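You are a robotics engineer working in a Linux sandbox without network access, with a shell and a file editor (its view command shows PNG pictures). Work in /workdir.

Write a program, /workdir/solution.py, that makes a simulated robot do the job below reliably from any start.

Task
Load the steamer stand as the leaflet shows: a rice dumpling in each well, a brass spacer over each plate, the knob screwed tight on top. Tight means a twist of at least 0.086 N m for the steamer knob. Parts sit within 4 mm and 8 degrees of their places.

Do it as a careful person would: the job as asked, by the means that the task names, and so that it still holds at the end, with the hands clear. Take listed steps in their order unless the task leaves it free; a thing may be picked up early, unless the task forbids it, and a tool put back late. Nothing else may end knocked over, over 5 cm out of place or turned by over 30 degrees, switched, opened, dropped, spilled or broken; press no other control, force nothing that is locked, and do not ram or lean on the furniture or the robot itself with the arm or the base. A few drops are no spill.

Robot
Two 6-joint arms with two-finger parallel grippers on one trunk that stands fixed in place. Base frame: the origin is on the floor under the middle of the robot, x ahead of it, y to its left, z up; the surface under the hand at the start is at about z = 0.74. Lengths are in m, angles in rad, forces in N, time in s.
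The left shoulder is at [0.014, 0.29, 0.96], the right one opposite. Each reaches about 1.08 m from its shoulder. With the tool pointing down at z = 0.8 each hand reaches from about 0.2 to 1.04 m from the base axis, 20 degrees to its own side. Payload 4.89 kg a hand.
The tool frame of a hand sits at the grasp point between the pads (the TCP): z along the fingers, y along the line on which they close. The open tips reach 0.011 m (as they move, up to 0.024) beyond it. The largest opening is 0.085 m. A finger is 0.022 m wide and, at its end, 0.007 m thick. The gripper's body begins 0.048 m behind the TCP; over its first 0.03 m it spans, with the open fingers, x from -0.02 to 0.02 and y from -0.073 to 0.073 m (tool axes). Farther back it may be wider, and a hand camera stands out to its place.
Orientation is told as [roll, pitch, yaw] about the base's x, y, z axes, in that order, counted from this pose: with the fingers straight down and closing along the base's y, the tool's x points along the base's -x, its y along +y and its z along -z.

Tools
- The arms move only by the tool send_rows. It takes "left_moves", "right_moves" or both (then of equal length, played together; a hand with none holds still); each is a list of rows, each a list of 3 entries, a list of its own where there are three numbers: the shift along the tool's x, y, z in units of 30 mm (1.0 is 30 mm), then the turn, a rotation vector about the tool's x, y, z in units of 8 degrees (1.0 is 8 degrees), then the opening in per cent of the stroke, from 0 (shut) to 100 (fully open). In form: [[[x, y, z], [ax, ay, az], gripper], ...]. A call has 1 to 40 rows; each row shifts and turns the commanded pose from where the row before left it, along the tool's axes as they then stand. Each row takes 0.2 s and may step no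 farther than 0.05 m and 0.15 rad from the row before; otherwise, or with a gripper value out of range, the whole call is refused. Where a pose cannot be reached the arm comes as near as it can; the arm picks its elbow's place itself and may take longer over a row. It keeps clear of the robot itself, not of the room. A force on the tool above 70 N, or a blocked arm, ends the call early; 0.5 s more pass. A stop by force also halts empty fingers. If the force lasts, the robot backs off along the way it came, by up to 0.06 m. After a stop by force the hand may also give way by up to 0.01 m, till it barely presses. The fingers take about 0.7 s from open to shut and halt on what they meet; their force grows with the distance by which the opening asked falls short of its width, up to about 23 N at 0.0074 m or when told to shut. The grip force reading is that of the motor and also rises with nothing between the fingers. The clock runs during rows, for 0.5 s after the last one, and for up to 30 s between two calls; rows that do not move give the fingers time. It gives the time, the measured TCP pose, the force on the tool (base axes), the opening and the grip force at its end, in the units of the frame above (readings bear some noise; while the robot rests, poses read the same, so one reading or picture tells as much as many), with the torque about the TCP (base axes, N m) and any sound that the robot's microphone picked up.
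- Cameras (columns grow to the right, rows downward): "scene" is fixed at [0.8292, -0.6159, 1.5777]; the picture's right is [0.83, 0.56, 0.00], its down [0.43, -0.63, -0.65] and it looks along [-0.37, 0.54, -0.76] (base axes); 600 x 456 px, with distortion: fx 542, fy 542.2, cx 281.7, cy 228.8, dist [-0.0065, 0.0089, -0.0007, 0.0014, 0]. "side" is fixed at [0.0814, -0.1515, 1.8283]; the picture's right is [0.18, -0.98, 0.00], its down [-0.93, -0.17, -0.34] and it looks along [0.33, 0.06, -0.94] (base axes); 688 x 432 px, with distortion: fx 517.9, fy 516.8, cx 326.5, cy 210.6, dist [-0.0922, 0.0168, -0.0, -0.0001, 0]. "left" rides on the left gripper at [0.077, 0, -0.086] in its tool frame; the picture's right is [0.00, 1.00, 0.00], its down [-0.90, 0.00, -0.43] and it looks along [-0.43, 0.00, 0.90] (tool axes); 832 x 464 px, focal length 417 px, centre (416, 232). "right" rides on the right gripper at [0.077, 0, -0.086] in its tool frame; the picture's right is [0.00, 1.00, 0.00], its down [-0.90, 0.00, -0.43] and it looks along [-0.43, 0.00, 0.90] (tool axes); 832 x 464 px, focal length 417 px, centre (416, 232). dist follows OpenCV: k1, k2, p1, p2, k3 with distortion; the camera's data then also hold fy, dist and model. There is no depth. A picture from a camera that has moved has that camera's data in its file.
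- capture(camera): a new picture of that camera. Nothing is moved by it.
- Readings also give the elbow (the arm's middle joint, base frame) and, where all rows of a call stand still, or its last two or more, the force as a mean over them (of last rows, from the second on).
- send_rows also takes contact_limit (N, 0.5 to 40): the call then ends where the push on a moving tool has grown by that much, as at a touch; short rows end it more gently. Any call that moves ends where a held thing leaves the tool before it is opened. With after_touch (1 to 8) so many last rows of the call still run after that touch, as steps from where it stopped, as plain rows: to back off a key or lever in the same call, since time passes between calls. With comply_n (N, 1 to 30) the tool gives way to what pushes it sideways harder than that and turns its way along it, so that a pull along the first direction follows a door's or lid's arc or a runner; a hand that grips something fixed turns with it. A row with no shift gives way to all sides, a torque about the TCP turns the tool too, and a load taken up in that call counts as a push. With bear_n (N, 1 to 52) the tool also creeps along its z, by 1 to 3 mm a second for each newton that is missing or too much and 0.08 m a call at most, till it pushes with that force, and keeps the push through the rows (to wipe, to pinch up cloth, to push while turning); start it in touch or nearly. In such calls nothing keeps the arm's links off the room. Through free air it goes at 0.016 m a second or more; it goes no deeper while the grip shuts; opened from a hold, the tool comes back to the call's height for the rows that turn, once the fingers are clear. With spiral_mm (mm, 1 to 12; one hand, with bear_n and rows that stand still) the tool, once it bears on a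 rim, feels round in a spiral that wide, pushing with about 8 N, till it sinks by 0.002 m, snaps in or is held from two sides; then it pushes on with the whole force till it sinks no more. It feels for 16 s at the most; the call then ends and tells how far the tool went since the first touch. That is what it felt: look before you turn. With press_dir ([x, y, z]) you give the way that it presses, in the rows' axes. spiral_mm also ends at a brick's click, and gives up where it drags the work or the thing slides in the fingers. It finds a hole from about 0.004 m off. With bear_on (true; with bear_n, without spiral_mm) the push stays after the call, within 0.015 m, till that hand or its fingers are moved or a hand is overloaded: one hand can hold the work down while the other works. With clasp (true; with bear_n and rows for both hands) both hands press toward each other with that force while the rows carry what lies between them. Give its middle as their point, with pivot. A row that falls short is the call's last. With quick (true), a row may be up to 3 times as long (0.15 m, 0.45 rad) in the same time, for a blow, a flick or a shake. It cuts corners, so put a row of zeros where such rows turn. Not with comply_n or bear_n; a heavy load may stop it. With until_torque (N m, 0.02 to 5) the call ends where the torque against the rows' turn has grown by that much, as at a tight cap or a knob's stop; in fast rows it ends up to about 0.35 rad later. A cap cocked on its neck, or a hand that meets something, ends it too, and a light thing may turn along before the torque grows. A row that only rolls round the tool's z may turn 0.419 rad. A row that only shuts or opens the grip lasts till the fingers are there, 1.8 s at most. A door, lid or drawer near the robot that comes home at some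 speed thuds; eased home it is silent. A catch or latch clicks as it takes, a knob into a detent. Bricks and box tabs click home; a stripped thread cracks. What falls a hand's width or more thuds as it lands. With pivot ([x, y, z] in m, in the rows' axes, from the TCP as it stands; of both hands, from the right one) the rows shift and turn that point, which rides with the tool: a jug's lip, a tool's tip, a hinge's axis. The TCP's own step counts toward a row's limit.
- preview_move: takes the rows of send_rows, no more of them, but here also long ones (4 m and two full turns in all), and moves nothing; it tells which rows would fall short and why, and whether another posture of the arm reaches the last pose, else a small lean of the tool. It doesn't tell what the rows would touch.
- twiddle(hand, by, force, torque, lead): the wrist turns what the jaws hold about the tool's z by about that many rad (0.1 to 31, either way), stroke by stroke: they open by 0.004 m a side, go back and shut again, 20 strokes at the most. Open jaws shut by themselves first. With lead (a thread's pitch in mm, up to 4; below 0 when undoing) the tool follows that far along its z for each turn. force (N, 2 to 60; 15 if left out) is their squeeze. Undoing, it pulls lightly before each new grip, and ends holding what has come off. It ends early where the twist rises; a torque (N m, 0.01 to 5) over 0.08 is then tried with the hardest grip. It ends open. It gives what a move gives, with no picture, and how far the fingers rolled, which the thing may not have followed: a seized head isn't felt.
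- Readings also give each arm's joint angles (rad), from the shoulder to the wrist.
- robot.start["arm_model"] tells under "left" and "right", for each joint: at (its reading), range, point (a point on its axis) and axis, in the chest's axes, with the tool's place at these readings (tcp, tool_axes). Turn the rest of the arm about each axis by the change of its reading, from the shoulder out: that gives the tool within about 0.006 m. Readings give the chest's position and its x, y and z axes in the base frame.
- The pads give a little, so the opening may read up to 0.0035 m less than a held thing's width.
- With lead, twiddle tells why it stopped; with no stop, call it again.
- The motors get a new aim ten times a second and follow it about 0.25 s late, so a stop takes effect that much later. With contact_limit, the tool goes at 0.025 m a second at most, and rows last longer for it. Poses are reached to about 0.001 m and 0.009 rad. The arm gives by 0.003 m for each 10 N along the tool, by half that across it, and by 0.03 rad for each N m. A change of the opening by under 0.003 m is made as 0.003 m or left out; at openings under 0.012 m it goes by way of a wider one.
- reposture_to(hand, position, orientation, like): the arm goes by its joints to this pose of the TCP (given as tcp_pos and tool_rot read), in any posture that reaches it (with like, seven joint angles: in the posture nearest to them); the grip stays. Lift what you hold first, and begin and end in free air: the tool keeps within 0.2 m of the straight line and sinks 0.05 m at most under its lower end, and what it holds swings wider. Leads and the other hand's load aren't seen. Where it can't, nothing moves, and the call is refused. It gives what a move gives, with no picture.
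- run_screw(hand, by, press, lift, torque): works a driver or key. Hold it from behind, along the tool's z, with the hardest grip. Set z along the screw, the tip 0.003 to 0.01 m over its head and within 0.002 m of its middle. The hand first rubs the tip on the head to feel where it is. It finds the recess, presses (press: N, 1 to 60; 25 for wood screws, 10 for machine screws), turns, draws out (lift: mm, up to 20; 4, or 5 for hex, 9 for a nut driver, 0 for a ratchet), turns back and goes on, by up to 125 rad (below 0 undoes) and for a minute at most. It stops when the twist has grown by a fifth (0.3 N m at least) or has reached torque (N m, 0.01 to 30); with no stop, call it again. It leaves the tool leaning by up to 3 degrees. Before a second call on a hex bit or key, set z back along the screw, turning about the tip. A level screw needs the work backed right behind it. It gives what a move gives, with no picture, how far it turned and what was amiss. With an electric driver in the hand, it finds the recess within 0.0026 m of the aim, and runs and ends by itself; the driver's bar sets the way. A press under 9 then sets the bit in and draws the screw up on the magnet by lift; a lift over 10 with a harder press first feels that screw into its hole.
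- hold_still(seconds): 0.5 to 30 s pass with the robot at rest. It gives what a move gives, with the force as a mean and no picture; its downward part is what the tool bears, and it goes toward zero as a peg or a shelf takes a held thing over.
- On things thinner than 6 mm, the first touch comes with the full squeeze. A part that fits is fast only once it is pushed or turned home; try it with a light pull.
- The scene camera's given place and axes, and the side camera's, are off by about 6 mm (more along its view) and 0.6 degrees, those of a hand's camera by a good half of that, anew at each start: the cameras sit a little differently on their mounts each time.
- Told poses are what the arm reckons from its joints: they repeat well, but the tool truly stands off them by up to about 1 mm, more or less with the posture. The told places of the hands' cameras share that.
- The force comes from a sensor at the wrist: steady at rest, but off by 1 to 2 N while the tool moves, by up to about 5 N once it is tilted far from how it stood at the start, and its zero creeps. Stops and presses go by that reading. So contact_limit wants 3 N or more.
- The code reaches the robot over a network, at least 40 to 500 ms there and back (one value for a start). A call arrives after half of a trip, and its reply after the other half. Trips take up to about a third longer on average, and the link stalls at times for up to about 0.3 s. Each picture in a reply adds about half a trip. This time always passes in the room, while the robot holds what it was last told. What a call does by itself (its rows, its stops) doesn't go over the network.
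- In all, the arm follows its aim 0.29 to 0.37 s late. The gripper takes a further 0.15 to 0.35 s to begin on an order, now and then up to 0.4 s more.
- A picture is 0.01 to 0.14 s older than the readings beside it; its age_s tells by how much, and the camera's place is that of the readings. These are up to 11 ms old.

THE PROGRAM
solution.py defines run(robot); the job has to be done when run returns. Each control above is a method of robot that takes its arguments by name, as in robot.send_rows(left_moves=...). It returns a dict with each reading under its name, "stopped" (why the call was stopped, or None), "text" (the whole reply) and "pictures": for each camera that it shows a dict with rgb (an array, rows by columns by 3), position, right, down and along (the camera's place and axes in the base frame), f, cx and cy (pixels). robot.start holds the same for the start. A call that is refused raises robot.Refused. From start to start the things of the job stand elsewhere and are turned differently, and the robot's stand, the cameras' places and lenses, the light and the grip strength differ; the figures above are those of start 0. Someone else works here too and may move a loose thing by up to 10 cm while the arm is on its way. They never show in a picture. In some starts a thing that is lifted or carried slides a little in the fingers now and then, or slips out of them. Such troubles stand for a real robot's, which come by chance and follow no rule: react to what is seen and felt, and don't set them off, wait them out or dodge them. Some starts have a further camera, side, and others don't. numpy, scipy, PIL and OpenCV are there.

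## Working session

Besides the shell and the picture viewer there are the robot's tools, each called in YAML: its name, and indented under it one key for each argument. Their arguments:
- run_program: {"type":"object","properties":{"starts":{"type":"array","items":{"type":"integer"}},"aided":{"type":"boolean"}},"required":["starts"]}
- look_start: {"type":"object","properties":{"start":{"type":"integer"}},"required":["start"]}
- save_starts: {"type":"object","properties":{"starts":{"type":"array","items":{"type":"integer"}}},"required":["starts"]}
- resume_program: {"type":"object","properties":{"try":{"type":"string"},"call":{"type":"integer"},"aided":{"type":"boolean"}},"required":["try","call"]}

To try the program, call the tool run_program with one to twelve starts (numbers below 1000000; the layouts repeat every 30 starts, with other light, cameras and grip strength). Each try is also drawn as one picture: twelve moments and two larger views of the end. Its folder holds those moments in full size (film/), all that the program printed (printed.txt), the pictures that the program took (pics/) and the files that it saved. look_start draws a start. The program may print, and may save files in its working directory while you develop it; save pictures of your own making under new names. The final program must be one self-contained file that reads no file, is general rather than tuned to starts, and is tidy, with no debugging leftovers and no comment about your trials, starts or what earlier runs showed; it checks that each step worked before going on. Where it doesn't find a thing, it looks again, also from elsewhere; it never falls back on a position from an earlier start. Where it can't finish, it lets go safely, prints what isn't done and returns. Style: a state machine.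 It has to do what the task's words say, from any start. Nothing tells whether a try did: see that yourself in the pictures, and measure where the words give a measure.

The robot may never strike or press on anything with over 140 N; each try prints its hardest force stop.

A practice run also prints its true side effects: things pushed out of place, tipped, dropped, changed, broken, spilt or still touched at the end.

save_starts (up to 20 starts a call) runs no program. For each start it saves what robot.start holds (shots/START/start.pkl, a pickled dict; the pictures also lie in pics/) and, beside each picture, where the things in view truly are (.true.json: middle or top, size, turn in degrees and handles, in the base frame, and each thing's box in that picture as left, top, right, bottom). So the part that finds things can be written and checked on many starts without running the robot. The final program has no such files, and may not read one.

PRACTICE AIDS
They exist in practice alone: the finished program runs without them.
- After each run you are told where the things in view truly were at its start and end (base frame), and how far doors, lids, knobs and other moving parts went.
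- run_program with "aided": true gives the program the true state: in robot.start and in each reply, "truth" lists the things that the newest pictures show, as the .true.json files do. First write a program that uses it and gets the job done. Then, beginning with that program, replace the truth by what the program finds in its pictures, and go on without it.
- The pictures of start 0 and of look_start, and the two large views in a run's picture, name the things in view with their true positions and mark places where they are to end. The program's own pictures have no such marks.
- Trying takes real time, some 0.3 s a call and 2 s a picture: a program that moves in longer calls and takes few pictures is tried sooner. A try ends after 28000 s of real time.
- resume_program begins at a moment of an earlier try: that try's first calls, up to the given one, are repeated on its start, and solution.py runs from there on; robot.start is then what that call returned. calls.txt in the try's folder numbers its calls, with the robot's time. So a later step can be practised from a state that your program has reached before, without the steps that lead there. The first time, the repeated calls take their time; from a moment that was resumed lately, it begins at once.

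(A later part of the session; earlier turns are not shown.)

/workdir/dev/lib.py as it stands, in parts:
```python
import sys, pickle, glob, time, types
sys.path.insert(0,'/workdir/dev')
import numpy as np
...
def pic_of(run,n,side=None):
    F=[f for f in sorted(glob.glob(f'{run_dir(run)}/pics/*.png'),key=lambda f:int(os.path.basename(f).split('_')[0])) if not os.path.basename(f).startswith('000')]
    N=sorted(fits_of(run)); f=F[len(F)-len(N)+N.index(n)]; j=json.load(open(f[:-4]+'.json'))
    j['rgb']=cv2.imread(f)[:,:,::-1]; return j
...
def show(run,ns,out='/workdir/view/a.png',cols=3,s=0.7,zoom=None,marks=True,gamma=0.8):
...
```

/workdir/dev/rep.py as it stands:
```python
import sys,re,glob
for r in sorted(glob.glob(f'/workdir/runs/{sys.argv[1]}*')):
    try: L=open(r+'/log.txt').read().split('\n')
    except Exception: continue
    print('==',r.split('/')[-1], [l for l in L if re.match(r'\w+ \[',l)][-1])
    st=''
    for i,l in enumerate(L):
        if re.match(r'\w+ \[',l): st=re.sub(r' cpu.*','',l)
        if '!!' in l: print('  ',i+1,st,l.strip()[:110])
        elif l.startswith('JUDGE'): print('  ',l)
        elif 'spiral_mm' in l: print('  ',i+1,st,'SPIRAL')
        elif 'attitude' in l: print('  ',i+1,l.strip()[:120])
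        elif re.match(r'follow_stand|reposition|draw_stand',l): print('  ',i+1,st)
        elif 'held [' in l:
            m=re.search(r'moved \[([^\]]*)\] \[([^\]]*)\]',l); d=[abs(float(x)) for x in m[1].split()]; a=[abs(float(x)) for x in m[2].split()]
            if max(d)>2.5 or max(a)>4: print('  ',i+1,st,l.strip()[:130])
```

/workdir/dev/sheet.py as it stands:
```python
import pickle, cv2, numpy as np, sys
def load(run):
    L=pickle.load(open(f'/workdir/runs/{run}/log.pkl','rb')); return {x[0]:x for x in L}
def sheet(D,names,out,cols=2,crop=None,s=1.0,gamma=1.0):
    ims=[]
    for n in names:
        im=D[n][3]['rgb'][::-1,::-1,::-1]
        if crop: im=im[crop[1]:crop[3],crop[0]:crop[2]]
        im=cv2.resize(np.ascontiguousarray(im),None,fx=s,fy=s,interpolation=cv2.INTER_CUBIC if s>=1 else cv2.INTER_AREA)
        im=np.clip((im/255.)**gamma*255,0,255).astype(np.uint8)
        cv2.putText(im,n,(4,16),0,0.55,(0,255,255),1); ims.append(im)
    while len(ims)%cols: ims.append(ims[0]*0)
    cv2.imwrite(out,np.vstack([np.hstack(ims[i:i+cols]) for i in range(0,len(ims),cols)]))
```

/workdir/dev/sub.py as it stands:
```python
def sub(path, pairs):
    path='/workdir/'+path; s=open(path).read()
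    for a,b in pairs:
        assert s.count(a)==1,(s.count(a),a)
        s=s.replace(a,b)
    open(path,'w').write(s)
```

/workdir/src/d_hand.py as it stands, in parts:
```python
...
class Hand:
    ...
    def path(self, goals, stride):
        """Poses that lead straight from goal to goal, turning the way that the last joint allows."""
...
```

run_program:
  starts: [0,2,13,1,4,10]
  aided: true

```text
start 0: the program ran to its end; ended at 326 s after 235 calls; force stops 0; side effects: none; picture: runs/026_start0/film.png
truly, at the start (base frame, m): steamer stand middle [0.45, 0.025, 0.819], turned -78.0 degrees; steamer plate middle [0.38, 0.379, 0.762], turned -93.0 degrees; rice dumpling middle [0.393, -0.126, 0.761], turned -34.0 degrees; rice dumpling middle [0.423, -0.21, 0.761], turned 42.0 degrees; rice dumpling middle [0.42, -0.297, 0.761], turned 164.0 degrees; brass spacer middle [0.319, -0.126, 0.753], turned 49.0 degrees; steamer plate middle [0.372, 0.209, 0.762], turned -73.0 degrees; rice dumpling middle [0.476, -0.134, 0.761], turned 70.0 degrees; rice dumpling middle [0.513, -0.228, 0.761], turned -139.0 degrees; rice dumpling middle [0.489, -0.297, 0.761], turned 164.0 degrees; brass spacer middle [0.336, -0.209, 0.753], turned -153.0 degrees; steamer plate middle [0.538, 0.287, 0.762], turned -53.0 degrees; rice dumpling middle [0.558, -0.153, 0.761], turned 90.0 degrees; rice dumpling middle [0.581, -0.257, 0.761], turned -99.0 degrees; rice dumpling middle [0.557, -0.32, 0.761], turned 120.0 degrees; brass spacer middle [0.342, -0.249, 0.753], turned 90.0 degrees
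truly, at the end (base frame, m): steamer stand middle [0.45, 0.024, 0.819], turned -78.0 degrees; steamer plate middle [0.376, 0.38, 0.762], turned -102.0 degrees; rice dumpling middle [0.393, -0.126, 0.761], turned -34.0 degrees; rice dumpling middle [0.413, 0.0, 0.772], turned 65.0 degrees; rice dumpling middle [0.42, -0.297, 0.761], turned 164.0 degrees; brass spacer middle [0.319, -0.126, 0.753], turned 49.0 degrees; steamer plate middle [0.372, 0.209, 0.762], turned -73.0 degrees; rice dumpling middle [0.476, -0.134, 0.761], turned 70.0 degrees; rice dumpling middle [0.489, 0.004, 0.772], turned -15.0 degrees; rice dumpling middle [0.489, -0.297, 0.761], turned 164.0 degrees; brass spacer middle [0.45, 0.024, 0.789], turned -90.0 degrees; steamer plate middle [0.45, 0.024, 0.766], turned -117.0 degrees; rice dumpling middle [0.447, 0.067, 0.772], turned 2.0 degrees; rice dumpling middle [0.581, -0.257, 0.761], turned -99.0 degrees; rice dumpling middle [0.557, -0.32, 0.761], turned 120.0 degrees; brass spacer middle [0.342, -0.249, 0.753], turned 90.0 degrees
plate of tier 1: done
dumpling of tier 1: done
spacer of tier 1: done
plate of tier 2: stopped in row 5 (left hand): the held thing left the tool; the commanded pose is now the measured one
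plate of tier 2: it is not seen in its place
plate of tier 2: the part is not seen in the fingers
plate of tier 2: the part is not seen in the fingers
plate of tier 2: the part is not seen in the fingers
plate of tier 2: the part is not seen in the fingers
plate of tier 2: the part is not seen in the fingers
plate of tier 2: the part is not seen in the fingers
plate of tier 2: the part is not seen in the fingers
plate of tier 2: the part is not seen in the fingers
plate of tier 2: the part is not seen in the fingers
plate of tier 2: the part is not seen in the fingers
plate of tier 2: the part is not seen in the fingers
Stopped because too many tries. Not done: the plate of tier 2, the dumplings of tier 2, the spacer of tier 2, the plate of tier 3, the dumplings of tier 3, the spacer of tier 3, the knob.

start 2: the program ran to its end; ended at 1008 s after 547 calls; force stops 0; side effects: none; picture: runs/026_start2/film.png
truly, at the start (base frame, m): steamer stand middle [0.478, -0.053, 0.819], turned 83.0 degrees; steamer plate middle [0.326, 0.314, 0.762], turned -95.0 degrees; rice dumpling middle [0.376, -0.181, 0.761], turned -153.0 degrees; rice dumpling middle [0.366, -0.267, 0.761], turned 61.0 degrees; rice dumpling middle [0.37, -0.378, 0.761], turned -84.0 degrees; brass spacer middle [0.271, -0.186, 0.753], turned -33.0 degrees; steamer plate middle [0.31, 0.145, 0.762], turned -75.0 degrees; rice dumpling middle [0.439, -0.203, 0.761], turned 90.0 degrees; rice dumpling middle [0.439, -0.275, 0.761], turned 127.0 degrees; rice dumpling middle [0.439, -0.347, 0.761], turned 164.0 degrees; brass spacer middle [0.31, -0.242, 0.753], turned -142.0 degrees; steamer plate middle [0.479, 0.215, 0.762], turned -55.0 degrees; rice dumpling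 middle [0.523, -0.177, 0.761], turned 25.0 degrees; rice dumpling middle [0.508, -0.275, 0.761], turned 127.0 degrees; rice dumpling middle [0.531, -0.377, 0.761], turned -150.0 degrees; brass spacer middle [0.265, -0.231, 0.753], turned 115.0 degrees
truly, at the end (base frame, m): steamer stand middle [0.478, -0.054, 0.819], turned 82.0 degrees; steamer plate middle [0.478, -0.055, 0.858], turned 118.0 degrees; rice dumpling middle [0.476, -0.097, 0.818], turned -165.0 degrees; rice dumpling middle [0.442, -0.032, 0.818], turned 48.0 degrees; rice dumpling middle [0.441, -0.075, 0.864], turned 34.0 degrees; steamer plate middle [0.478, -0.055, 0.812], turned 58.0 degrees; rice dumpling middle [0.515, -0.035, 0.818], turned 106.0 degrees; rice dumpling middle [0.514, -0.078, 0.772], turned -101.0 degrees; rice dumpling middle [0.439, -0.075, 0.772], turned -158.0 degrees; brass spacer middle [0.477, -0.054, 0.881], turned -95.0 degrees; steamer plate middle [0.478, -0.054, 0.766], turned -122.0 degrees; rice dumpling middle [0.514, -0.077, 0.864], turned 42.0 degrees; rice dumpling middle [0.48, -0.011, 0.772], turned 57.0 degrees; rice dumpling middle [0.481, -0.014, 0.864], turned -82.0 degrees; steamer knob middle [0.478, -0.054, 0.904], turned -8.0 degrees; folded red t-shirt middle [0.412, -0.669, 0.771], turned -89.0 degrees
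plate of tier 1: done
dumpling of tier 1: stopped in row 1 (right hand): the held thing left the tool; the commanded pose is now the measured one
dumpling of tier 1: it is off the middle of its well
dumpling of tier 1: done
spacer of tier 1: stopped in row 5 (right hand): the held thing left the tool; the commanded pose is now the measured one
spacer of tier 1: it is not seen in its place
spacer of tier 1: done
plate of tier 2: done
dumpling of tier 2: done
spacer of tier 2: done
plate of tier 3: done
dumpling of tier 3: done
spacer of tier 3: done
knob: it is first set on a free spot of the tray
knob: done
The steamer stand is loaded and the knob is tight.

start 13: the program ran to its end; ended at 876 s after 524 calls; force stops 0; side effects: none; picture: runs/026_start13/film.png
truly, at the start (base frame, m): steamer stand middle [0.794, 0.033, 0.819], turned -96.0 degrees; steamer plate middle [0.726, 0.415, 0.762], turned -88.0 degrees; rice dumpling middle [0.77, -0.103, 0.761], turned 90.0 degrees; rice dumpling middle [0.77, -0.175, 0.761], turned 127.0 degrees; rice dumpling middle [0.77, -0.247, 0.761], turned 164.0 degrees; brass spacer middle [0.692, -0.091, 0.753], turned 90.0 degrees; steamer plate middle [0.731, 0.245, 0.762], turned -68.0 degrees; rice dumpling middle [0.839, -0.103, 0.761], turned 90.0 degrees; rice dumpling middle [0.839, -0.175, 0.761], turned 127.0 degrees; rice dumpling middle [0.841, -0.264, 0.761], turned -134.0 degrees; brass spacer middle [0.692, -0.145, 0.753], turned 90.0 degrees; steamer plate middle [0.89, 0.335, 0.762], turned -48.0 degrees; rice dumpling middle [0.908, -0.103, 0.761], turned 90.0 degrees; rice dumpling middle [0.908, -0.175, 0.761], turned 127.0 degrees; rice dumpling middle [0.908, -0.247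, 0.761], turned 164.0 degrees; brass spacer middle [0.692, -0.199, 0.753], turned 90.0 degrees
truly, at the end (base frame, m): steamer stand middle [0.75, 0.031, 0.819], turned -100.0 degrees; steamer plate middle [0.751, 0.031, 0.766], turned -126.0 degrees; rice dumpling middle [0.754, 0.074, 0.864], turned 64.0 degrees; rice dumpling middle [0.712, 0.013, 0.772], turned 128.0 degrees; rice dumpling middle [0.713, 0.013, 0.864], turned 178.0 degrees; steamer plate middle [0.751, 0.031, 0.812], turned -66.0 degrees; rice dumpling middle [0.746, -0.011, 0.818], turned 143.0 degrees; rice dumpling middle [0.785, 0.006, 0.772], turned -108.0 degrees; rice dumpling middle [0.785, 0.007, 0.864], turned 141.0 degrees; steamer plate middle [0.75, 0.031, 0.858], turned -125.0 degrees; rice dumpling middle [0.755, 0.073, 0.772], turned -11.0 degrees; rice dumpling middle [0.716, 0.056, 0.818], turned 101.0 degrees; rice dumpling middle [0.789, 0.048, 0.818], turned -172.0 degrees; brass spacer middle [0.75, 0.031, 0.881], turned 93.0 degrees; steamer knob middle [0.75, 0.031, 0.904], turned 87.0 degrees
plate of tier 1: the stand is first brought nearer
plate of tier 1: done
dumpling of tier 1: done
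spacer of tier 1: done
plate of tier 2: done
dumpling of tier 2: done
spacer of tier 2: done
plate of tier 3: done
dumpling of tier 3: done
spacer of tier 3: done
knob: done
The steamer stand is loaded and the knob is tight.

start 1: the program ran to its end; ended at 889 s after 474 calls; force stops 0; side effects: none; picture: runs/026_start1/film.png
truly, at the start (base frame, m): steamer stand middle [0.448, 0.116, 0.819], turned -29.0 degrees; steamer plate middle [0.293, 0.486, 0.762], turned -90.0 degrees; rice dumpling middle [0.351, -0.05, 0.761], turned 88.0 degrees; rice dumpling middle [0.349, -0.122, 0.761], turned 125.0 degrees; rice dumpling middle [0.326, -0.213, 0.761], turned -37.0 degrees; brass spacer middle [0.274, -0.036, 0.753], turned 88.0 degrees; steamer plate middle [0.293, 0.316, 0.762], turned -70.0 degrees; rice dumpling middle [0.42, -0.052, 0.761], turned 88.0 degrees; rice dumpling middle [0.418, -0.124, 0.761], turned 125.0 degrees; rice dumpling middle [0.418, -0.213, 0.761], turned 174.0 degrees; brass spacer middle [0.268, -0.077, 0.753], turned -170.0 degrees; steamer plate middle [0.491, 0.45, 0.762], turned 177.0 degrees; rice dumpling middle [0.489, -0.054, 0.761], turned 88.0 degrees; rice dumpling middle [0.487, -0.126, 0.761], turned 125.0 degrees; rice dumpling middle [0.498, -0.207, 0.761], turned -94.0 degrees; brass spacer middle [0.276, -0.135, 0.753], turned -90.0 degrees
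truly, at the end (base frame, m): steamer stand middle [0.447, 0.113, 0.819], turned -31.0 degrees; steamer plate middle [0.447, 0.113, 0.858], turned 120.0 degrees; rice dumpling middle [0.41, 0.134, 0.818], turned 36.0 degrees; rice dumpling middle [0.484, 0.134, 0.818], turned 136.0 degrees; rice dumpling middle [0.484, 0.093, 0.864], turned -115.0 degrees; steamer plate middle [0.447, 0.113, 0.812], turned 180.0 degrees; rice dumpling middle [0.447, 0.156, 0.772], turned 35.0 degrees; rice dumpling middle [0.41, 0.091, 0.864], turned 143.0 degrees; steamer plate middle [0.447, 0.113, 0.766], turned 120.0 degrees; rice dumpling middle [0.447, 0.07, 0.818], turned 128.0 degrees; rice dumpling middle [0.41, 0.091, 0.772], turned 145.0 degrees; rice dumpling middle [0.447, 0.155, 0.864], turned -25.0 degrees; brass spacer middle [0.447, 0.113, 0.881], turned -152.0 degrees; steamer knob middle [0.447, 0.113, 0.904], turned -132.0 degrees; folded red t-shirt middle [0.412, -0.519, 0.771], turned -89.0 degrees; folded teal t-shirt middle [0.415, -0.515, 0.75], turned -91.0 degrees
plate of tier 1: done
dumpling of tier 1: done
spacer of tier 1: done
plate of tier 2: done
dumpling of tier 2: done
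spacer of tier 2: done
plate of tier 3: done
dumpling of tier 3: stopped in row 1 (right hand): the held thing left the tool; the commanded pose is now the measured one
dumpling of tier 3: done
spacer of tier 3: done
knob: it is first set on a free spot of the tray
knob: done
The steamer stand is loaded and the knob is tight.

start 4: the program ran to its end; ended at 945 s after 451 calls; force stops 0; side effects: none; picture: runs/026_start4/film.png
truly, at the start (base frame, m): steamer stand middle [0.386, 0.039, 0.819], turned -6.0 degrees; steamer plate middle [0.326, 0.412, 0.762], turned -98.0 degrees; rice dumpling middle [0.37, -0.103, 0.761], turned 90.0 degrees; rice dumpling middle [0.37, -0.175, 0.761], turned 127.0 degrees; rice dumpling middle [0.37, -0.247, 0.761], turned 164.0 degrees; brass spacer middle [0.322, -0.091, 0.753], turned -81.0 degrees; steamer plate middle [0.303, 0.244, 0.762], turned -78.0 degrees; rice dumpling middle [0.439, -0.103, 0.761], turned 90.0 degrees; rice dumpling middle [0.439, -0.175, 0.761], turned 127.0 degrees; rice dumpling middle [0.439, -0.247, 0.761], turned 164.0 degrees; brass spacer middle [0.292, -0.145, 0.753], turned 90.0 degrees; steamer plate middle [0.475, 0.306, 0.762], turned -58.0 degrees; rice dumpling middle [0.53, -0.098, 0.761], turned 69.0 degrees; rice dumpling middle [0.508, -0.175, 0.761], turned 127.0 degrees; rice dumpling middle [0.508, -0.247, 0.761], turned 164.0 degrees; brass spacer middle [0.292, -0.199, 0.753], turned 90.0 degrees
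truly, at the end (base frame, m): steamer stand middle [0.384, 0.034, 0.819], turned -5.0 degrees; steamer plate middle [0.385, 0.034, 0.858], turned 127.0 degrees; rice dumpling middle [0.424, 0.018, 0.772], turned -161.0 degrees; rice dumpling middle [0.379, 0.076, 0.772], turned 94.0 degrees; steamer plate middle [0.385, 0.034, 0.812], turned -173.0 degrees; rice dumpling middle [0.423, 0.017, 0.864], turned 98.0 degrees; rice dumpling middle [0.345, 0.051, 0.818], turned 102.0 degrees; rice dumpling middle [0.39, -0.009, 0.818], turned -128.0 degrees; brass spacer middle [0.384, 0.033, 0.881], turned 34.0 degrees; steamer plate middle [0.385, 0.034, 0.766], turned -112.0 degrees; rice dumpling middle [0.379, 0.076, 0.864], turned 147.0 degrees; rice dumpling middle [0.351, 0.008, 0.864], turned -157.0 degrees; steamer knob middle [0.384, 0.034, 0.904], turned -151.0 degrees; folded red t-shirt middle [0.412, -0.569, 0.771], turned -89.0 degrees; folded teal t-shirt middle [0.415, -0.565, 0.75], turned -91.0 degrees; blue napkin middle [0.593, 0.619, 0.754], its own corners [[0.614, 0.649, 0.741], [0.668, 0.597, 0.742], [0.64, 0.567, 0.749], [0.501, 0.701, 0.741]], 33% lying open
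plate of tier 1: done
dumpling of tier 1: done
spacer of tier 1: done
plate of tier 2: done
dumpling of tier 2: done
spacer of tier 2: done
plate of tier 3: done
dumpling of tier 3: done
spacer of tier 3: done
knob: done
The steamer stand is loaded and the knob is tight.

start 10: the program ran to its end; ended at 771 s after 469 calls; force stops 0; side effects: none; picture: runs/026_start10/film.png
truly, at the start (base frame, m): steamer stand middle [0.513, 0.045, 0.819], turned -167.0 degrees; steamer plate middle [0.362, 0.398, 0.762], turned -91.0 degrees; rice dumpling middle [0.378, -0.096, 0.761], turned 150.0 degrees; rice dumpling middle [0.403, -0.177, 0.761], turned 124.0 degrees; rice dumpling middle [0.398, -0.249, 0.761], turned 161.0 degrees; brass spacer middle [0.33, -0.088, 0.753], turned 87.0 degrees; steamer plate middle [0.36, 0.228, 0.762], turned -71.0 degrees; rice dumpling middle [0.46, -0.113, 0.761], turned 6.0 degrees; rice dumpling middle [0.472, -0.181, 0.761], turned 124.0 degrees; rice dumpling middle [0.467, -0.253, 0.761], turned 161.0 degrees; brass spacer middle [0.327, -0.142, 0.753], turned 87.0 degrees; steamer plate middle [0.523, 0.311, 0.762], turned -51.0 degrees; rice dumpling middle [0.529, -0.112, 0.761], turned -24.0 degrees; rice dumpling middle [0.541, -0.185, 0.761], turned 124.0 degrees; rice dumpling middle [0.563, -0.264, 0.762], turned 173.0 degrees; brass spacer middle [0.323, -0.196, 0.753], turned 87.0 degrees
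truly, at the end (base frame, m): steamer stand middle [0.513, 0.045, 0.819], turned -167.0 degrees; steamer plate middle [0.514, 0.045, 0.858], turned 121.0 degrees; rice dumpling middle [0.513, 0.087, 0.864], turned -169.0 degrees; rice dumpling middle [0.55, 0.066, 0.818], turned 136.0 degrees; rice dumpling middle [0.476, 0.065, 0.818], turned 141.0 degrees; steamer plate middle [0.513, 0.044, 0.812], turned -59.0 degrees; rice dumpling middle [0.514, 0.087, 0.772], turned -86.0 degrees; rice dumpling middle [0.478, 0.022, 0.864], turned -167.0 degrees; steamer plate middle [0.514, 0.045, 0.766], turned -120.0 degrees; rice dumpling middle [0.477, 0.023, 0.772], turned -15.0 degrees; rice dumpling middle [0.551, 0.024, 0.864], turned 163.0 degrees; brass spacer middle [0.513, 0.045, 0.881], turned 146.0 degrees; steamer knob middle [0.513, 0.045, 0.904], turned -15.0 degrees; folded red t-shirt middle [0.462, -0.569, 0.771], turned -89.0 degrees; folded teal t-shirt middle [0.465, -0.565, 0.75], turned -91.0 degrees; blue napkin middle [0.643, 0.619, 0.754], its own corners [[0.664, 0.649, 0.741], [0.718, 0.597, 0.742], [0.69, 0.567, 0.749], [0.551, 0.701, 0.741]], 33% lying open
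plate of tier 1: done
dumpling of tier 1: done
spacer of tier 1: done
plate of tier 2: done
dumpling of tier 2: done
spacer of tier 2: done
plate of tier 3: done
dumpling of tier 3: done
spacer of tier 3: done
knob: done
The steamer stand is loaded and the knob is tight.
```

```bash
cd /workdir; python3 dev/rep.py 026 | cut -c1-330; grep -h "leaflet \[" runs/026*/log.txt | grep -v survey; grep -n "plate of tier 2" runs/026_start0/log.txt | head -20
```

```text
== 026_start0 give_up [plate of tier 2] t=311.5 call=227 cpu=23
   267 thread [spacer of tier 1] t=229.2 call=167 SPIRAL
   294 carry [plate of tier 2] t=267.6 call=187 !! Trouble stopped in row 5 (left hand): the held thing left the tool; the commanded pose is now the measured 
   324 aim [plate of tier 2] t=296.6 call=206 !! Trouble the part is not seen in the fingers
   330 aim [plate of tier 2] t=298.1 call=208 !! Trouble the part is not seen in the fingers
   336 aim [plate of tier 2] t=299.6 call=210 !! Trouble the part is not seen in the fingers
   342 aim [plate of tier 2] t=301.1 call=212 !! Trouble the part is not seen in the fingers
   348 aim [plate of tier 2] t=302.6 call=214 !! Trouble the part is not seen in the fingers
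   354 aim [plate of tier 2] t=304.0 call=216 !! Trouble the part is not seen in the fingers
   360 aim [plate of tier 2] t=305.5 call=218 !! Trouble the part is not seen in the fingers
   366 aim [plate of tier 2] t=307.0 call=220 !! Trouble the part is not seen in the fingers
   372 aim [plate of tier 2] t=308.6 call=222 !! Trouble the part is not seen in the fingers
   378 aim [plate of tier 2] t=310.1 call=224 !! Trouble the part is not seen in the fingers
   384 aim [plate of tier 2] t=311.5 call=226 !! Trouble the part is not seen in the fingers
   JUDGE plates [(0.762, 0, 0), (0.762, -31, 0), (0.766, -15, 0)] dumplings [(np.float64(129.1), 0), (np.float64(298.1), 0), (np.float64(139.6), 0), (np.float64(301.9), 0), (np.float64(278.0), 0), (np.float64(332.2), 0), (np.float64(1.6), 1), (np.float64(1.3), 2), (np.float64(1.0), 1)] spacers [(0.753, 509.2, 0), (0.753, 629.9, 
== 026_start1 finish [knob] t=883.3 call=471 cpu=48
   53 aim [plate of tier 1] t=50.4 call=37 held [19.9  0.4 33.1] moved [-0.5  0.6  0. ] [-0.3  0.2 -8.7] err=[-0.2  1.5  1.3] tilt=0 dyaw=-0.4
   604 carry [dumpling of tier 3] t=559.6 call=368 !! Trouble stopped in row 1 (right hand): the held thing left the tool; the commanded pose is now the measured
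   713 thread [spacer of tier 3] t=648.6 call=428 SPIRAL
   731 reposition [knob] t=666.3 call=439
   JUDGE plates [(0.766, 0, 0), (0.812, 0, 0), (0.858, 0, 0)] dumplings [(np.float64(1.4), 1), (np.float64(0.5), 1), (np.float64(0.8), 0), (np.float64(0.3), 0), (np.float64(0.3), 0), (np.float64(0.5), 0), (np.float64(1.3), 1), (np.float64(0.8), 0), (np.float64(0.5), 0)] spacers [(0.789, 0.0, 0), (0.835, 1.4, 0), (0.881, 0.0, 0)]
== 026_start10 finish [knob] t=767.0 call=466 cpu=45
   544 thread [plate of tier 3] t=420.3 call=333 SPIRAL
   JUDGE plates [(0.766, 0, 0), (0.812, 1, 0), (0.858, 1, 0)] dumplings [(np.float64(0.5), 0), (np.float64(0.8), 0), (np.float64(1.1), 0), (np.float64(0.6), 0), (np.float64(0.4), 0), (np.float64(0.6), 0), (np.float64(0.6), 0), (np.float64(1.2), 0), (np.float64(0.4), 0)] spacers [(0.789, 1.4, 0), (0.835, 0.0, 0), (0.881, 1.0, 0)]
== 026_start13 finish [knob] t=870.5 call=521 cpu=45
   49 draw_stand [plate of tier 1] t=40.2 call=39
   354 thread [plate of tier 2] t=310.4 call=234 SPIRAL
   JUDGE plates [(0.766, 0, 0), (0.812, 0, 0), (0.858, 1, 0)] dumplings [(np.float64(0.7), 1), (np.float64(0.4), 0), (np.float64(0.5), 0), (np.float64(0.6), 0), (np.float64(0.6), 0), (np.float64(0.9), 0), (np.float64(0.7), 0), (np.float64(1.5), 2), (np.float64(0.4), 0)] spacers [(0.789, 0.0, 0), (0.835, 1.0, 0), (0.881, 1.0, 0)]
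== 026_start2 finish [knob] t=1003.0 call=544 cpu=71
   53 aim [plate of tier 1] t=48.0 call=37 held [19.9 -0.1 34.3] moved [-0.2 -0.1 -0.2] [0.1 0.3 6.2] err=[ 0.1 -1.2  0.5] tilt=0 dyaw=-0.6
   213 carry [dumpling of tier 1] t=191.9 call=141 !! Trouble stopped in row 1 (right hand): the held thing left the tool; the commanded pose is now the measured
   294 carry [spacer of tier 1] t=256.1 call=187 !! Trouble stopped in row 5 (right hand): the held thing left the tool; the commanded pose is now the measured
   347 thread [spacer of tier 1] t=300.3 call=212 SPIRAL
   377 aim [plate of tier 2] t=347.9 call=233 held [20.2 -0.3 34.4] moved [-0.2 -0.3  0.2] [0.1 0.3 7.9] err=[-0.  -0.9  0.7] tilt=1 dyaw=0.7
   568 thread [spacer of tier 2] t=506.8 call=341 SPIRAL
   775 attitude m=1.00 lean=0 az=129 at [ 310.6 -240.9  754.5] err=[0.6 0.1 1.5] tilt=0
   804 thread [spacer of tier 3] t=730.3 call=486 SPIRAL
   822 reposition [knob] t=748.6 call=497
   849 attitude m=0.88 lean=1 az=109 at [ 431.9 -258.9  762.3]
   JUDGE plates [(0.766, 0, 0), (0.812, 0, 0), (0.858, 0, 0)] dumplings [(np.float64(1.5), 1), (np.float64(1.8), 3), (np.float64(0.7), 0), (np.float64(0.7), 0), (np.float64(0.5), 0), (np.float64(0.5), 0), (np.float64(0.5), 0), (np.float64(0.5), 0), (np.float64(2.1), 2)] spacers [(0.789, 1.4, 0), (0.835, 0.0, 0), (0.881, 1.0, 0)]
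== 026_start4 finish [knob] t=938.4 call=448 cpu=43
   696 thread [spacer of tier 3] t=694.7 call=417 SPIRAL
   JUDGE plates [(0.766, 0, 0), (0.812, -1, 0), (0.858, -1, 0)] dumplings [(np.float64(0.4), 0), (np.float64(0.5), 0), (np.float64(0.1), 0), (np.float64(1.0), 0), (np.float64(0.8), 0), (np.float64(0.4), 0), (np.float64(1.2), 0), (np.float64(0.8), 0), (np.float64(0.4), 0)] spacers [(0.789, 1.0, 0), (0.835, 1.0, 0), (0.881, 1.4, 0
      leaflet [220.  -0.   0.]
      leaflet [150.  -0.   0.]
      leaflet [154.  -0.   0.]
      leaflet [230.  -0.   0.]
      leaflet [154.  -0.   0.]
      leaflet [216.  -0.   0.]
277:find_part [plate of tier 2] t=249.9 call=175 cpu=17
282:plan [plate of tier 2] t=257.0 call=179 cpu=18
285:pick [plate of tier 2] t=257.0 call=182 cpu=18
292:carry [plate of tier 2] t=267.6 call=187 cpu=18
295:recover [plate of tier 2] t=269.3 call=188 cpu=18
298:check [plate of tier 2] t=273.3 call=190 cpu=18
305:find_part [plate of tier 2] t=276.3 call=194 cpu=19
309:plan [plate of tier 2] t=279.2 call=197 cpu=19
311:pick [plate of tier 2] t=279.2 call=199 cpu=20
318:carry [plate of tier 2] t=290.0 call=204 cpu=20
321:aim [plate of tier 2] t=296.6 call=206 cpu=20
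325:recover [plate of tier 2] t=296.6 call=207 cpu=20
327:aim [plate of tier 2] t=298.1 call=208 cpu=20
331:recover [plate of tier 2] t=298.1 call=209 cpu=20
333:aim [plate of tier 2] t=299.6 call=210 cpu=20
337:recover [plate of tier 2] t=299.6 call=211 cpu=20
339:aim [plate of tier 2] t=301.1 call=212 cpu=20
343:recover [plate of tier 2] t=301.1 call=213 cpu=21
345:aim [plate of tier 2] t=302.6 call=214 cpu=21
349:recover [plate of tier 2] t=302.6 call=215 cpu=21
```

```bash
cd /workdir; sed -n 277,330p runs/026_start0/log.txt | cut -c1-200; python3 -c "
exec(open('dev/lib.py').read())
show('025_start0' if 0 else '026_start0',[184,197,201,207],s=0.8,cols=2)
"
```

```text
find_part [plate of tier 2] t=249.9 call=175 cpu=17
    #176 t=254.7 r [ 452.4 -560.6 1079.6] w=33.9 g=0.0 Fz=0.2 
    #178 t=257.0 l [ 432.6  289.2 1047.4] w=85.2 g=0.2 Fz=-0.6 
    #179 look left yaw=0
      detect plate 0.83@0.448,0.022 0.80@0.380,0.378 0.74@0.372,0.208
plan [plate of tier 2] t=257.0 call=179 cpu=18
    preview: left hand would fall short: row 9, 10, 11, 12, 13 (row 9: the arm would meet the robot's body; short by 0.006 m and 0.0 rad; another posture of the ar
      grasp p=[379.6 382.9 786.2] yaw=-80 twist=-125 well=None seat_yaw=153 gap=30.0
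pick [plate of tier 2] t=257.0 call=182 cpu=18
    #183 t=262.7 l [379.2 383.2 830.8] w=42.3 g=0.1 Fz=0.3 
    #184 look left yaw=-80
      fit plate m=0.90 sh=0.81 sp=17 p=[381.1 378.6 748.9] lean=0.2 err=[ 1.  -0.4  0.9] tilt=0 dyaw=0.1 OK
    #185 t=264.0 l [379.1 383.4 814.5] w=42.3 g=0.0 Fz=0.0 
    #186 t=266.0 l [379.8 383.  786.5] w=42.3 g=0.0 Fz=0.0 contact_limit=3.5 
    #187 t=267.6 l [379.9 383.2 786.6] w=22.8 g=23.0 Fz=0.2 
carry [plate of tier 2] t=267.6 call=187 cpu=18
    #188 t=269.3 l [379.2 382.5 833. ] w=0.0 g=18.3 Fz=-0.8 {'stopped': 'stopped in row 5 (left hand): the held thing left the tool', 'stopped in row 5 (left hand)': 'the held thing left the tool'}
  !! Trouble stopped in row 5 (left hand): the held thing left the tool; the commanded pose is now the measured one
recover [plate of tier 2] t=269.3 call=188 cpu=18
    #189 t=271.1 l [379.3 382.6 833.1] w=42.3 g=0.0 Fz=-0.7 
    #190 t=273.3 l [379.  381.8 960. ] w=42.3 g=0.2 Fz=-0.6 
check [plate of tier 2] t=273.3 call=190 cpu=18
    #191 look left yaw=-80
      fit plate m=0.31 sh=0.97 sp=1 p=[445.   29.5 800.8] lean=0.8 err=[-5.   5.7 48.8] tilt=0 dyaw=11.0 no
    #193 t=276.3 l [388.1  61.  958.8] w=85.2 g=0.1 Fz=-0.7 
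    #194 look left yaw=-31
      fit plate m=0.30 sh=1.00 sp=2 p=[446.7  25.6 796. ] lean=0.2 err=[-3.3  1.6 44. ] tilt=0 dyaw=39.4 no
      wells {0: array([-0.9,  1.3,  0. ]), 1: array([-1.2, -0. , -0.4]), 2: array([ 1.2, -0.4, -0.2])} last None 153
find_part [plate of tier 2] t=276.3 call=194 cpu=19
    #196 t=279.2 l [ 432.4  289.2 1049. ] w=85.2 g=0.1 Fz=-0.3 
    #197 look left yaw=-0
      detect plate 0.84@0.447,0.023 0.76@0.372,0.210 0.75@0.378,0.379
plan [plate of tier 2] t=279.2 call=197 cpu=19
      grasp p=[377.3 384.4 786. ] yaw=-80 twist=-126 well=None seat_yaw=153 gap=30.0
pick [plate of tier 2] t=279.2 call=199 cpu=20
    #200 t=284.8 l [376.3 384.9 831.1] w=42.0 g=0.0 Fz=-0.5 
    #201 look left yaw=-80
      fit plate m=0.91 sh=0.81 sp=18 p=[378.5 378.6 748.9] lean=0.2 err=[ 0.5 -0.4  0.9] tilt=0 dyaw=-0.8 OK
    #202 t=286.0 l [376.8 384.  814.5] w=42.0 g=0.0 Fz=-0.4 
    #203 t=288.0 l [376.9 384.2 786.8] w=42.0 g=0.0 Fz=-0.2 contact_limit=3.5 
    #204 t=290.0 l [376.9 384.1 786.9] w=22.5 g=23.0 Fz=-0.2 
carry [plate of tier 2] t=290.0 call=204 cpu=20
    #205 t=291.9 l [376.5 383.9 834. ] w=22.5 g=23.2 Fz=-2.0 
    #206 t=296.6 l [382.9  31.5 962.7] w=21.9 g=22.9 Fz=-0.9 
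aim [plate of tier 2] t=296.6 call=206 cpu=20
    #207 look left yaw=-7
      fit plate m=0.19 sh=1.00 sp=4 p=[388.8  31.5 922.9] lean=0.3 err=[-0.2  0.6  2.9] tilt=3 dyaw=-7.4 no
  !! Trouble the part is not seen in the fingers
recover [plate of tier 2] t=296.6 call=207 cpu=20
    #208 t=298.1 l [383.1  31.6 962.5] w=21.9 g=23.0 Fz=-0.5 
aim [plate of tier 2] t=298.1 call=208 cpu=20
    #209 look left yaw=-7
      fit plate m=0.16 sh=1.00 sp=4 p=[388.9  31.6 922.7] lean=0.2 err=[-0.2  0.7  2.7] tilt=3 dyaw=-7.2 no
  !! Trouble the part is not seen in the fingers
```

View /workdir/view/a.png

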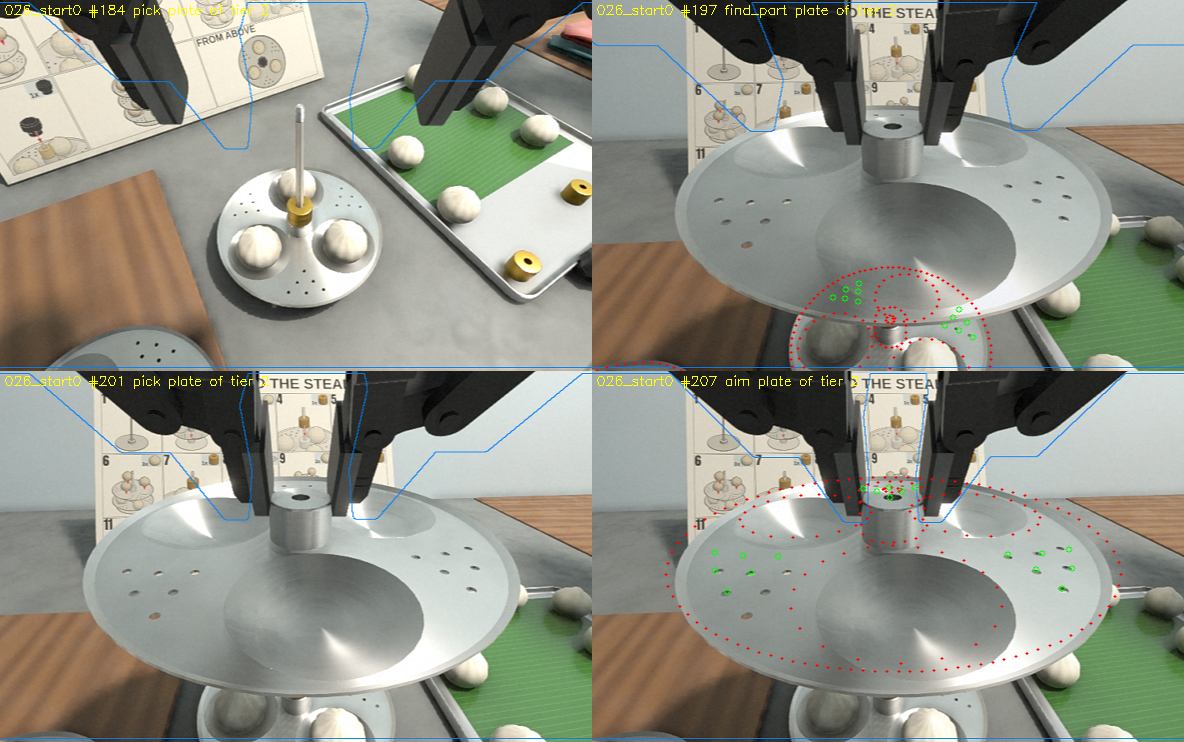

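```bash
cd /workdir; python3 - <<'E'
import sys; sys.path.insert(0,'/workdir/dev')
from sub import sub
sub('dev/lib.py',[("if not os.path.basename(f).startswith('000')]","if not os.path.basename(f).startswith('000') and f.endswith(('left.png','right.png'))]")])
E
sed -n 592,625p runs/026_start1/log.txt | cut -c1-170; echo ...; sed -n 722,760p runs/026_start1/log.txt | cut -c1-170; echo; sed -n 203,250p runs/026_start2/log.txt | cut -c1-170;
```

```text
    #360 look right yaw=-0
      fit dumpling m=1.00 sh=1.00 sp=0 p=[ 500.  -207.2  744.1] lean=0.0 err=[ 2.  -0.2  0.6] tilt=0 OK
    #361 t=548.9 r [ 498.6 -206.3  801.6] w=47.1 g=0.0 Fz=1.0 
    #362 t=551.0 r [ 499.  -206.6  773.9] w=47.1 g=0.0 Fz=0.7 contact_limit=3.5 
    #363 t=553.3 r [ 499.  -206.7  774.5] w=30.8 g=11.6 Fz=2.5 
    #364 still g=0.6
    #365 still g=0.2
    #366 still g=0.8
    #367 still g=0.1
    #368 still g=0.9
carry [dumpling of tier 3] t=559.6 call=368 cpu=37
    #369 t=560.5 r [ 498.8 -206.8  781.9] w=36.1 g=0.4 Fz=-0.3 {'stopped': 'stopped in row 1 (right hand): the held thing left the tool', 'stopped in row 1 (right hand)':
  !! Trouble stopped in row 1 (right hand): the held thing left the tool; the commanded pose is now the measured one
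recover [dumpling of tier 3] t=560.5 call=369 cpu=37
    #370 t=563.1 r [ 498.3 -206.3  961.1] w=36.1 g=0.8 Fz=-0.2 
aim [dumpling of tier 3] t=563.1 call=370 cpu=37
    #371 t=566.7 r [446.6 157.5 953.1] w=36.1 g=0.7 Fz=0.4 
    #372 look right yaw=71
      fit plate m=0.92 sh=0.77 sp=14 p=[448.4 114.1 844.3] lean=0.3 err=[0.3 0.1 0.3] tilt=0 dyaw=0.5 OK
      top [448.4 114.1 844.2] yaw=-148.5 err=[0.3 0.1 0.2] tilt=0 dyaw=0.5
set_dumpling [dumpling of tier 3] t=566.7 call=372 cpu=37
    #373 t=568.4 r [446.3 156.6 915.8] w=36.1 g=0.7 Fz=0.3 
    #374 look right yaw=72
      fit plate m=0.78 sh=0.70 sp=11 p=[448.2 114.1 844.4] lean=0.4 err=[0.1 0.  0.4] tilt=0 dyaw=0.5 OK
      top [448.2 114.1 844.3] yaw=-148.5 err=[0.1 0.  0.3] tilt=0 dyaw=0.5
    #375 t=571.6 r [446.3 156.9 879.8] w=36.1 g=1.2 Fz=0.0 contact_limit=3 
    #376 t=573.0 r [446.3 156.9 879.9] w=43.7 g=0.0 Fz=0.5 
    #377 t=574.5 r [447.  156.2 921. ] w=43.7 g=0.0 Fz=0.4 
check [dumpling of tier 3] t=574.5 call=377 cpu=37
    #379 t=576.8 r [452.7 129.5 975.6] w=84.7 g=0.0 Fz=-0.9 
    #380 look right yaw=72
      fit plate m=0.88 sh=1.00 sp=18 p=[448.1 113.8 843.9] lean=0.3 err=[ 0.1 -0.2 -0.1] tilt=0 dyaw=0.5 OK
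      top [448.1 113.8 843.9] yaw=-148.5 err=[ 0.1 -0.2 -0.1] tilt=0 dyaw=0.5
      fit dumpling m=1.00 sh=1.00 sp=0 p=[412.   91.  846.5] lean=0.0 err=[-0.  0. -0.] tilt=0 OK
...
      wells {0: array([ 0.3,  0.3, -1.9]), 1: array([ 1. ,  2.5, -1.6]), 2: array([-0.2,  0.9, -1.2])} last None 41
find_part [knob] t=662.4 call=436 cpu=42
    #438 t=666.3 r [ 370.8 -120.7 1051.2] w=85.1 g=0.0 Fz=-1.6 
    #439 look right yaw=-0
      detect dumpling 
      detect spacer 
      detect knob 0.90@0.237,-0.226
plan [knob] t=666.3 call=439 cpu=44
      grasp p=[ 278.  -138.5  771.5] yaw=-260 twist=98 well=None seat_yaw=41 gap=14.1
reposition [knob] t=666.3 call=439 cpu=44
    #441 t=672.4 r [ 237.3 -227.6  822.9] w=46.4 g=0.1 Fz=-0.2 
    #442 t=673.4 r [ 238.7 -226.2  806.4] w=46.4 g=0.2 Fz=-0.7 
    #443 t=675.5 r [ 238.6 -227.2  777.6] w=46.4 g=0.1 Fz=0.6 contact_limit=3.5 
    #444 t=676.9 r [ 238.5 -227.3  777.7] w=28.9 g=24.0 Fz=0.3 
    #445 t=681.0 r [ 437.9 -165.8  792.8] w=28.9 g=24.8 Fz=-0.6 
    #446 t=682.8 r [ 439.4 -166.4  779.5] w=28.9 g=23.7 Fz=0.0 contact_limit=3 
    #447 t=684.3 r [ 439.3 -166.4  779.6] w=44.1 g=0.1 Fz=-0.5 
    #448 t=685.7 r [ 438.9 -166.6  829.2] w=44.1 g=0.1 Fz=-0.5 
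find_part [knob] t=685.7 call=448 cpu=45
    #450 t=688.4 r [ 370.4 -121.1 1050.9] w=85.1 g=0.2 Fz=-1.1 
    #451 look right yaw=0
      detect dumpling 0.64@0.436,-0.163
      detect spacer 
      detect knob 0.84@0.436,-0.165
plan [knob] t=688.4 call=451 cpu=47
      grasp p=[ 436.3 -165.   781.2] yaw=20 twist=3 well=None seat_yaw=41 gap=30.0
pick [knob] t=688.4 call=453 cpu=47
    #454 t=693.7 r [ 435.4 -164.8  826.1] w=46.4 g=0.1 Fz=0.5 
    #455 look right yaw=20
      fit knob m=0.83 sh=1.00 sp=0 p=[ 436.8 -166.3  744.6] lean=0.2  OK
    #456 t=695.2 r [ 436.3 -165.1  809.2] w=46.4 g=0.1 Fz=0.8 
    #457 t=697.2 r [ 435.3 -165.5  782. ] w=46.4 g=0.0 Fz=0.4 contact_limit=3.5 
    #458 t=699.5 r [ 435.3 -165.5  782.1] w=30.0 g=24.1 Fz=0.9 
carry [knob] t=699.5 call=458 cpu=47
    #459 t=701.4 r [ 435.1 -165.6  828.6] w=30.0 g=24.2 Fz=0.2 
    #460 t=704.8 r [446.3 114.5 961.9] w=30.0 g=23.9 Fz=0.3 
aim [knob] t=704.8 call=460 cpu=47
    #461 look right yaw=41
      fit knob m=0.74 sh=1.00 sp=0 p=[446.3 113.3 924.3] lean=0.8  OK

    #134 t=182.4 r [ 436.7 -274.8  800.9] w=47.4 g=0.1 Fz=0.1 
    #135 t=184.5 r [ 437.2 -275.1  774.1] w=47.4 g=0.1 Fz=0.5 contact_limit=3.5 
    #136 t=185.9 r [ 437.  -275.1  774.4] w=32.3 g=15.3 Fz=0.7 
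    #137 still g=0.5
    #138 still g=0.4
    #139 still g=0.7
    #140 still g=0.4
    #141 still g=1.1
carry [dumpling of tier 1] t=191.9 call=141 cpu=15
    #142 t=192.8 r [ 437.3 -275.1  781.7] w=35.5 g=0.4 Fz=-0.5 {'stopped': 'stopped in row 1 (right hand): the held thing left the tool', 'stopped in row 1 (right hand)':
  !! Trouble stopped in row 1 (right hand): the held thing left the tool; the commanded pose is now the measured one
recover [dumpling of tier 1] t=192.8 call=142 cpu=15
    #143 t=195.5 r [ 437.2 -274.5  961. ] w=35.5 g=0.4 Fz=-0.6 
aim [dumpling of tier 1] t=195.5 call=143 cpu=15
    #144 t=201.0 r [517.9 -78.4 954.7] w=35.5 g=0.1 Fz=-0.2 
    #145 still g=0.4
    #146 look right yaw=-231
      fit plate m=0.90 sh=0.91 sp=17 p=[479.6 -53.4 753.6] lean=0.4 err=[ 1.5 -0.4  1.6] tilt=0 dyaw=0.3 OK
      top [479.4 -53.2 753. ] yaw=89.3 err=[ 1.3 -0.2  1. ] tilt=0 dyaw=0.3
set_dumpling [dumpling of tier 1] t=202.2 call=146 cpu=15
    #147 t=204.4 r [517.3 -78.7 825.7] w=35.5 g=0.8 Fz=0.5 
    #148 look right yaw=-231
      fit plate m=0.87 sh=0.52 sp=9 p=[478.8 -52.8 753.8] lean=0.2 err=[0.8 0.2 1.8] tilt=0 dyaw=0.3 OK
      top [478.7 -52.7 753.4] yaw=89.3 err=[0.6 0.4 1.4] tilt=0 dyaw=0.3
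    #149 t=207.4 r [518.2 -77.  790.6] w=35.5 g=0.9 Fz=1.0 contact_limit=3 
    #150 t=208.8 r [518.2 -77.  790.7] w=43.5 g=0.1 Fz=1.2 
    #151 t=210.2 r [518.4 -77.2 831.3] w=43.5 g=0.1 Fz=-0.3 
check [dumpling of tier 1] t=210.2 call=151 cpu=15
    #153 t=213.0 r [477.  -48.4 971.5] w=84.8 g=0.0 Fz=0.2 
    #154 look right yaw=-252
      fit plate m=0.83 sh=1.00 sp=18 p=[479.2 -52.8 752.9] lean=0.2 err=[1.2 0.2 0.9] tilt=0 dyaw=0.3 OK
      top [479.2 -52.8 752.5] yaw=89.3 err=[1.2 0.2 0.5] tilt=0 dyaw=0.3
      fit dumpling m=0.91 sh=1.00 sp=0 p=[479.3  -8.8 755. ] lean=0.0 err=[0.3 1.2 0.5] tilt=1 OK
      fit dumpling m=0.86 sh=1.00 sp=0 p=[438.7 -72.2 754.8] lean=0.0 err=[-0.3  0.8 -0.7] tilt=5 OK
      fit dumpling m=0.95 sh=1.00 sp=0 p=[516.  -76.1 755.1] lean=0.0 err=[ 1.  -0.1  0.6] tilt=2 OK
      wells {0: array([-0.4,  1.5, -0.1]), 1: array([-3.4,  1.4,  0. ]), 2: array([ 0.2, -1.6,  0. ])} last 2 129
plan [dumpling of tier 1] t=213.0 call=154 cpu=15
      grasp p=[434.8 -74.5 790.2] yaw=30 twist=3 well=1 seat_yaw=29 gap=9.6
pick [dumpling of tier 1] t=213.0 call=156 cpu=15
    #157 t=217.9 r [432.8 -75.3 834.9] w=48.0 g=0.0 Fz=0.0 
    #158 look right yaw=30
      fit dumpling m=0.81 sh=1.00 sp=0 p=[442.1 -71.4 755. ] lean=0.0 err=[ 3.1  1.6 -0.5] tilt=5 OK
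    #159 t=219.3 r [437.7 -74.4 818.4] w=48.0 g=0.0 Fz=-0.1 
    #160 t=221.4 r [437.1 -73.3 791. ] w=48.0 g=0.0 Fz=0.3 contact_limit=3.5 
    #161 t=222.6 r [437.2 -73.3 791.1] w=35.5 g=0.9 Fz=-0.1 
    #162 still g=0.7
    #163 still g=0.5
    #164 still g=1.0
```

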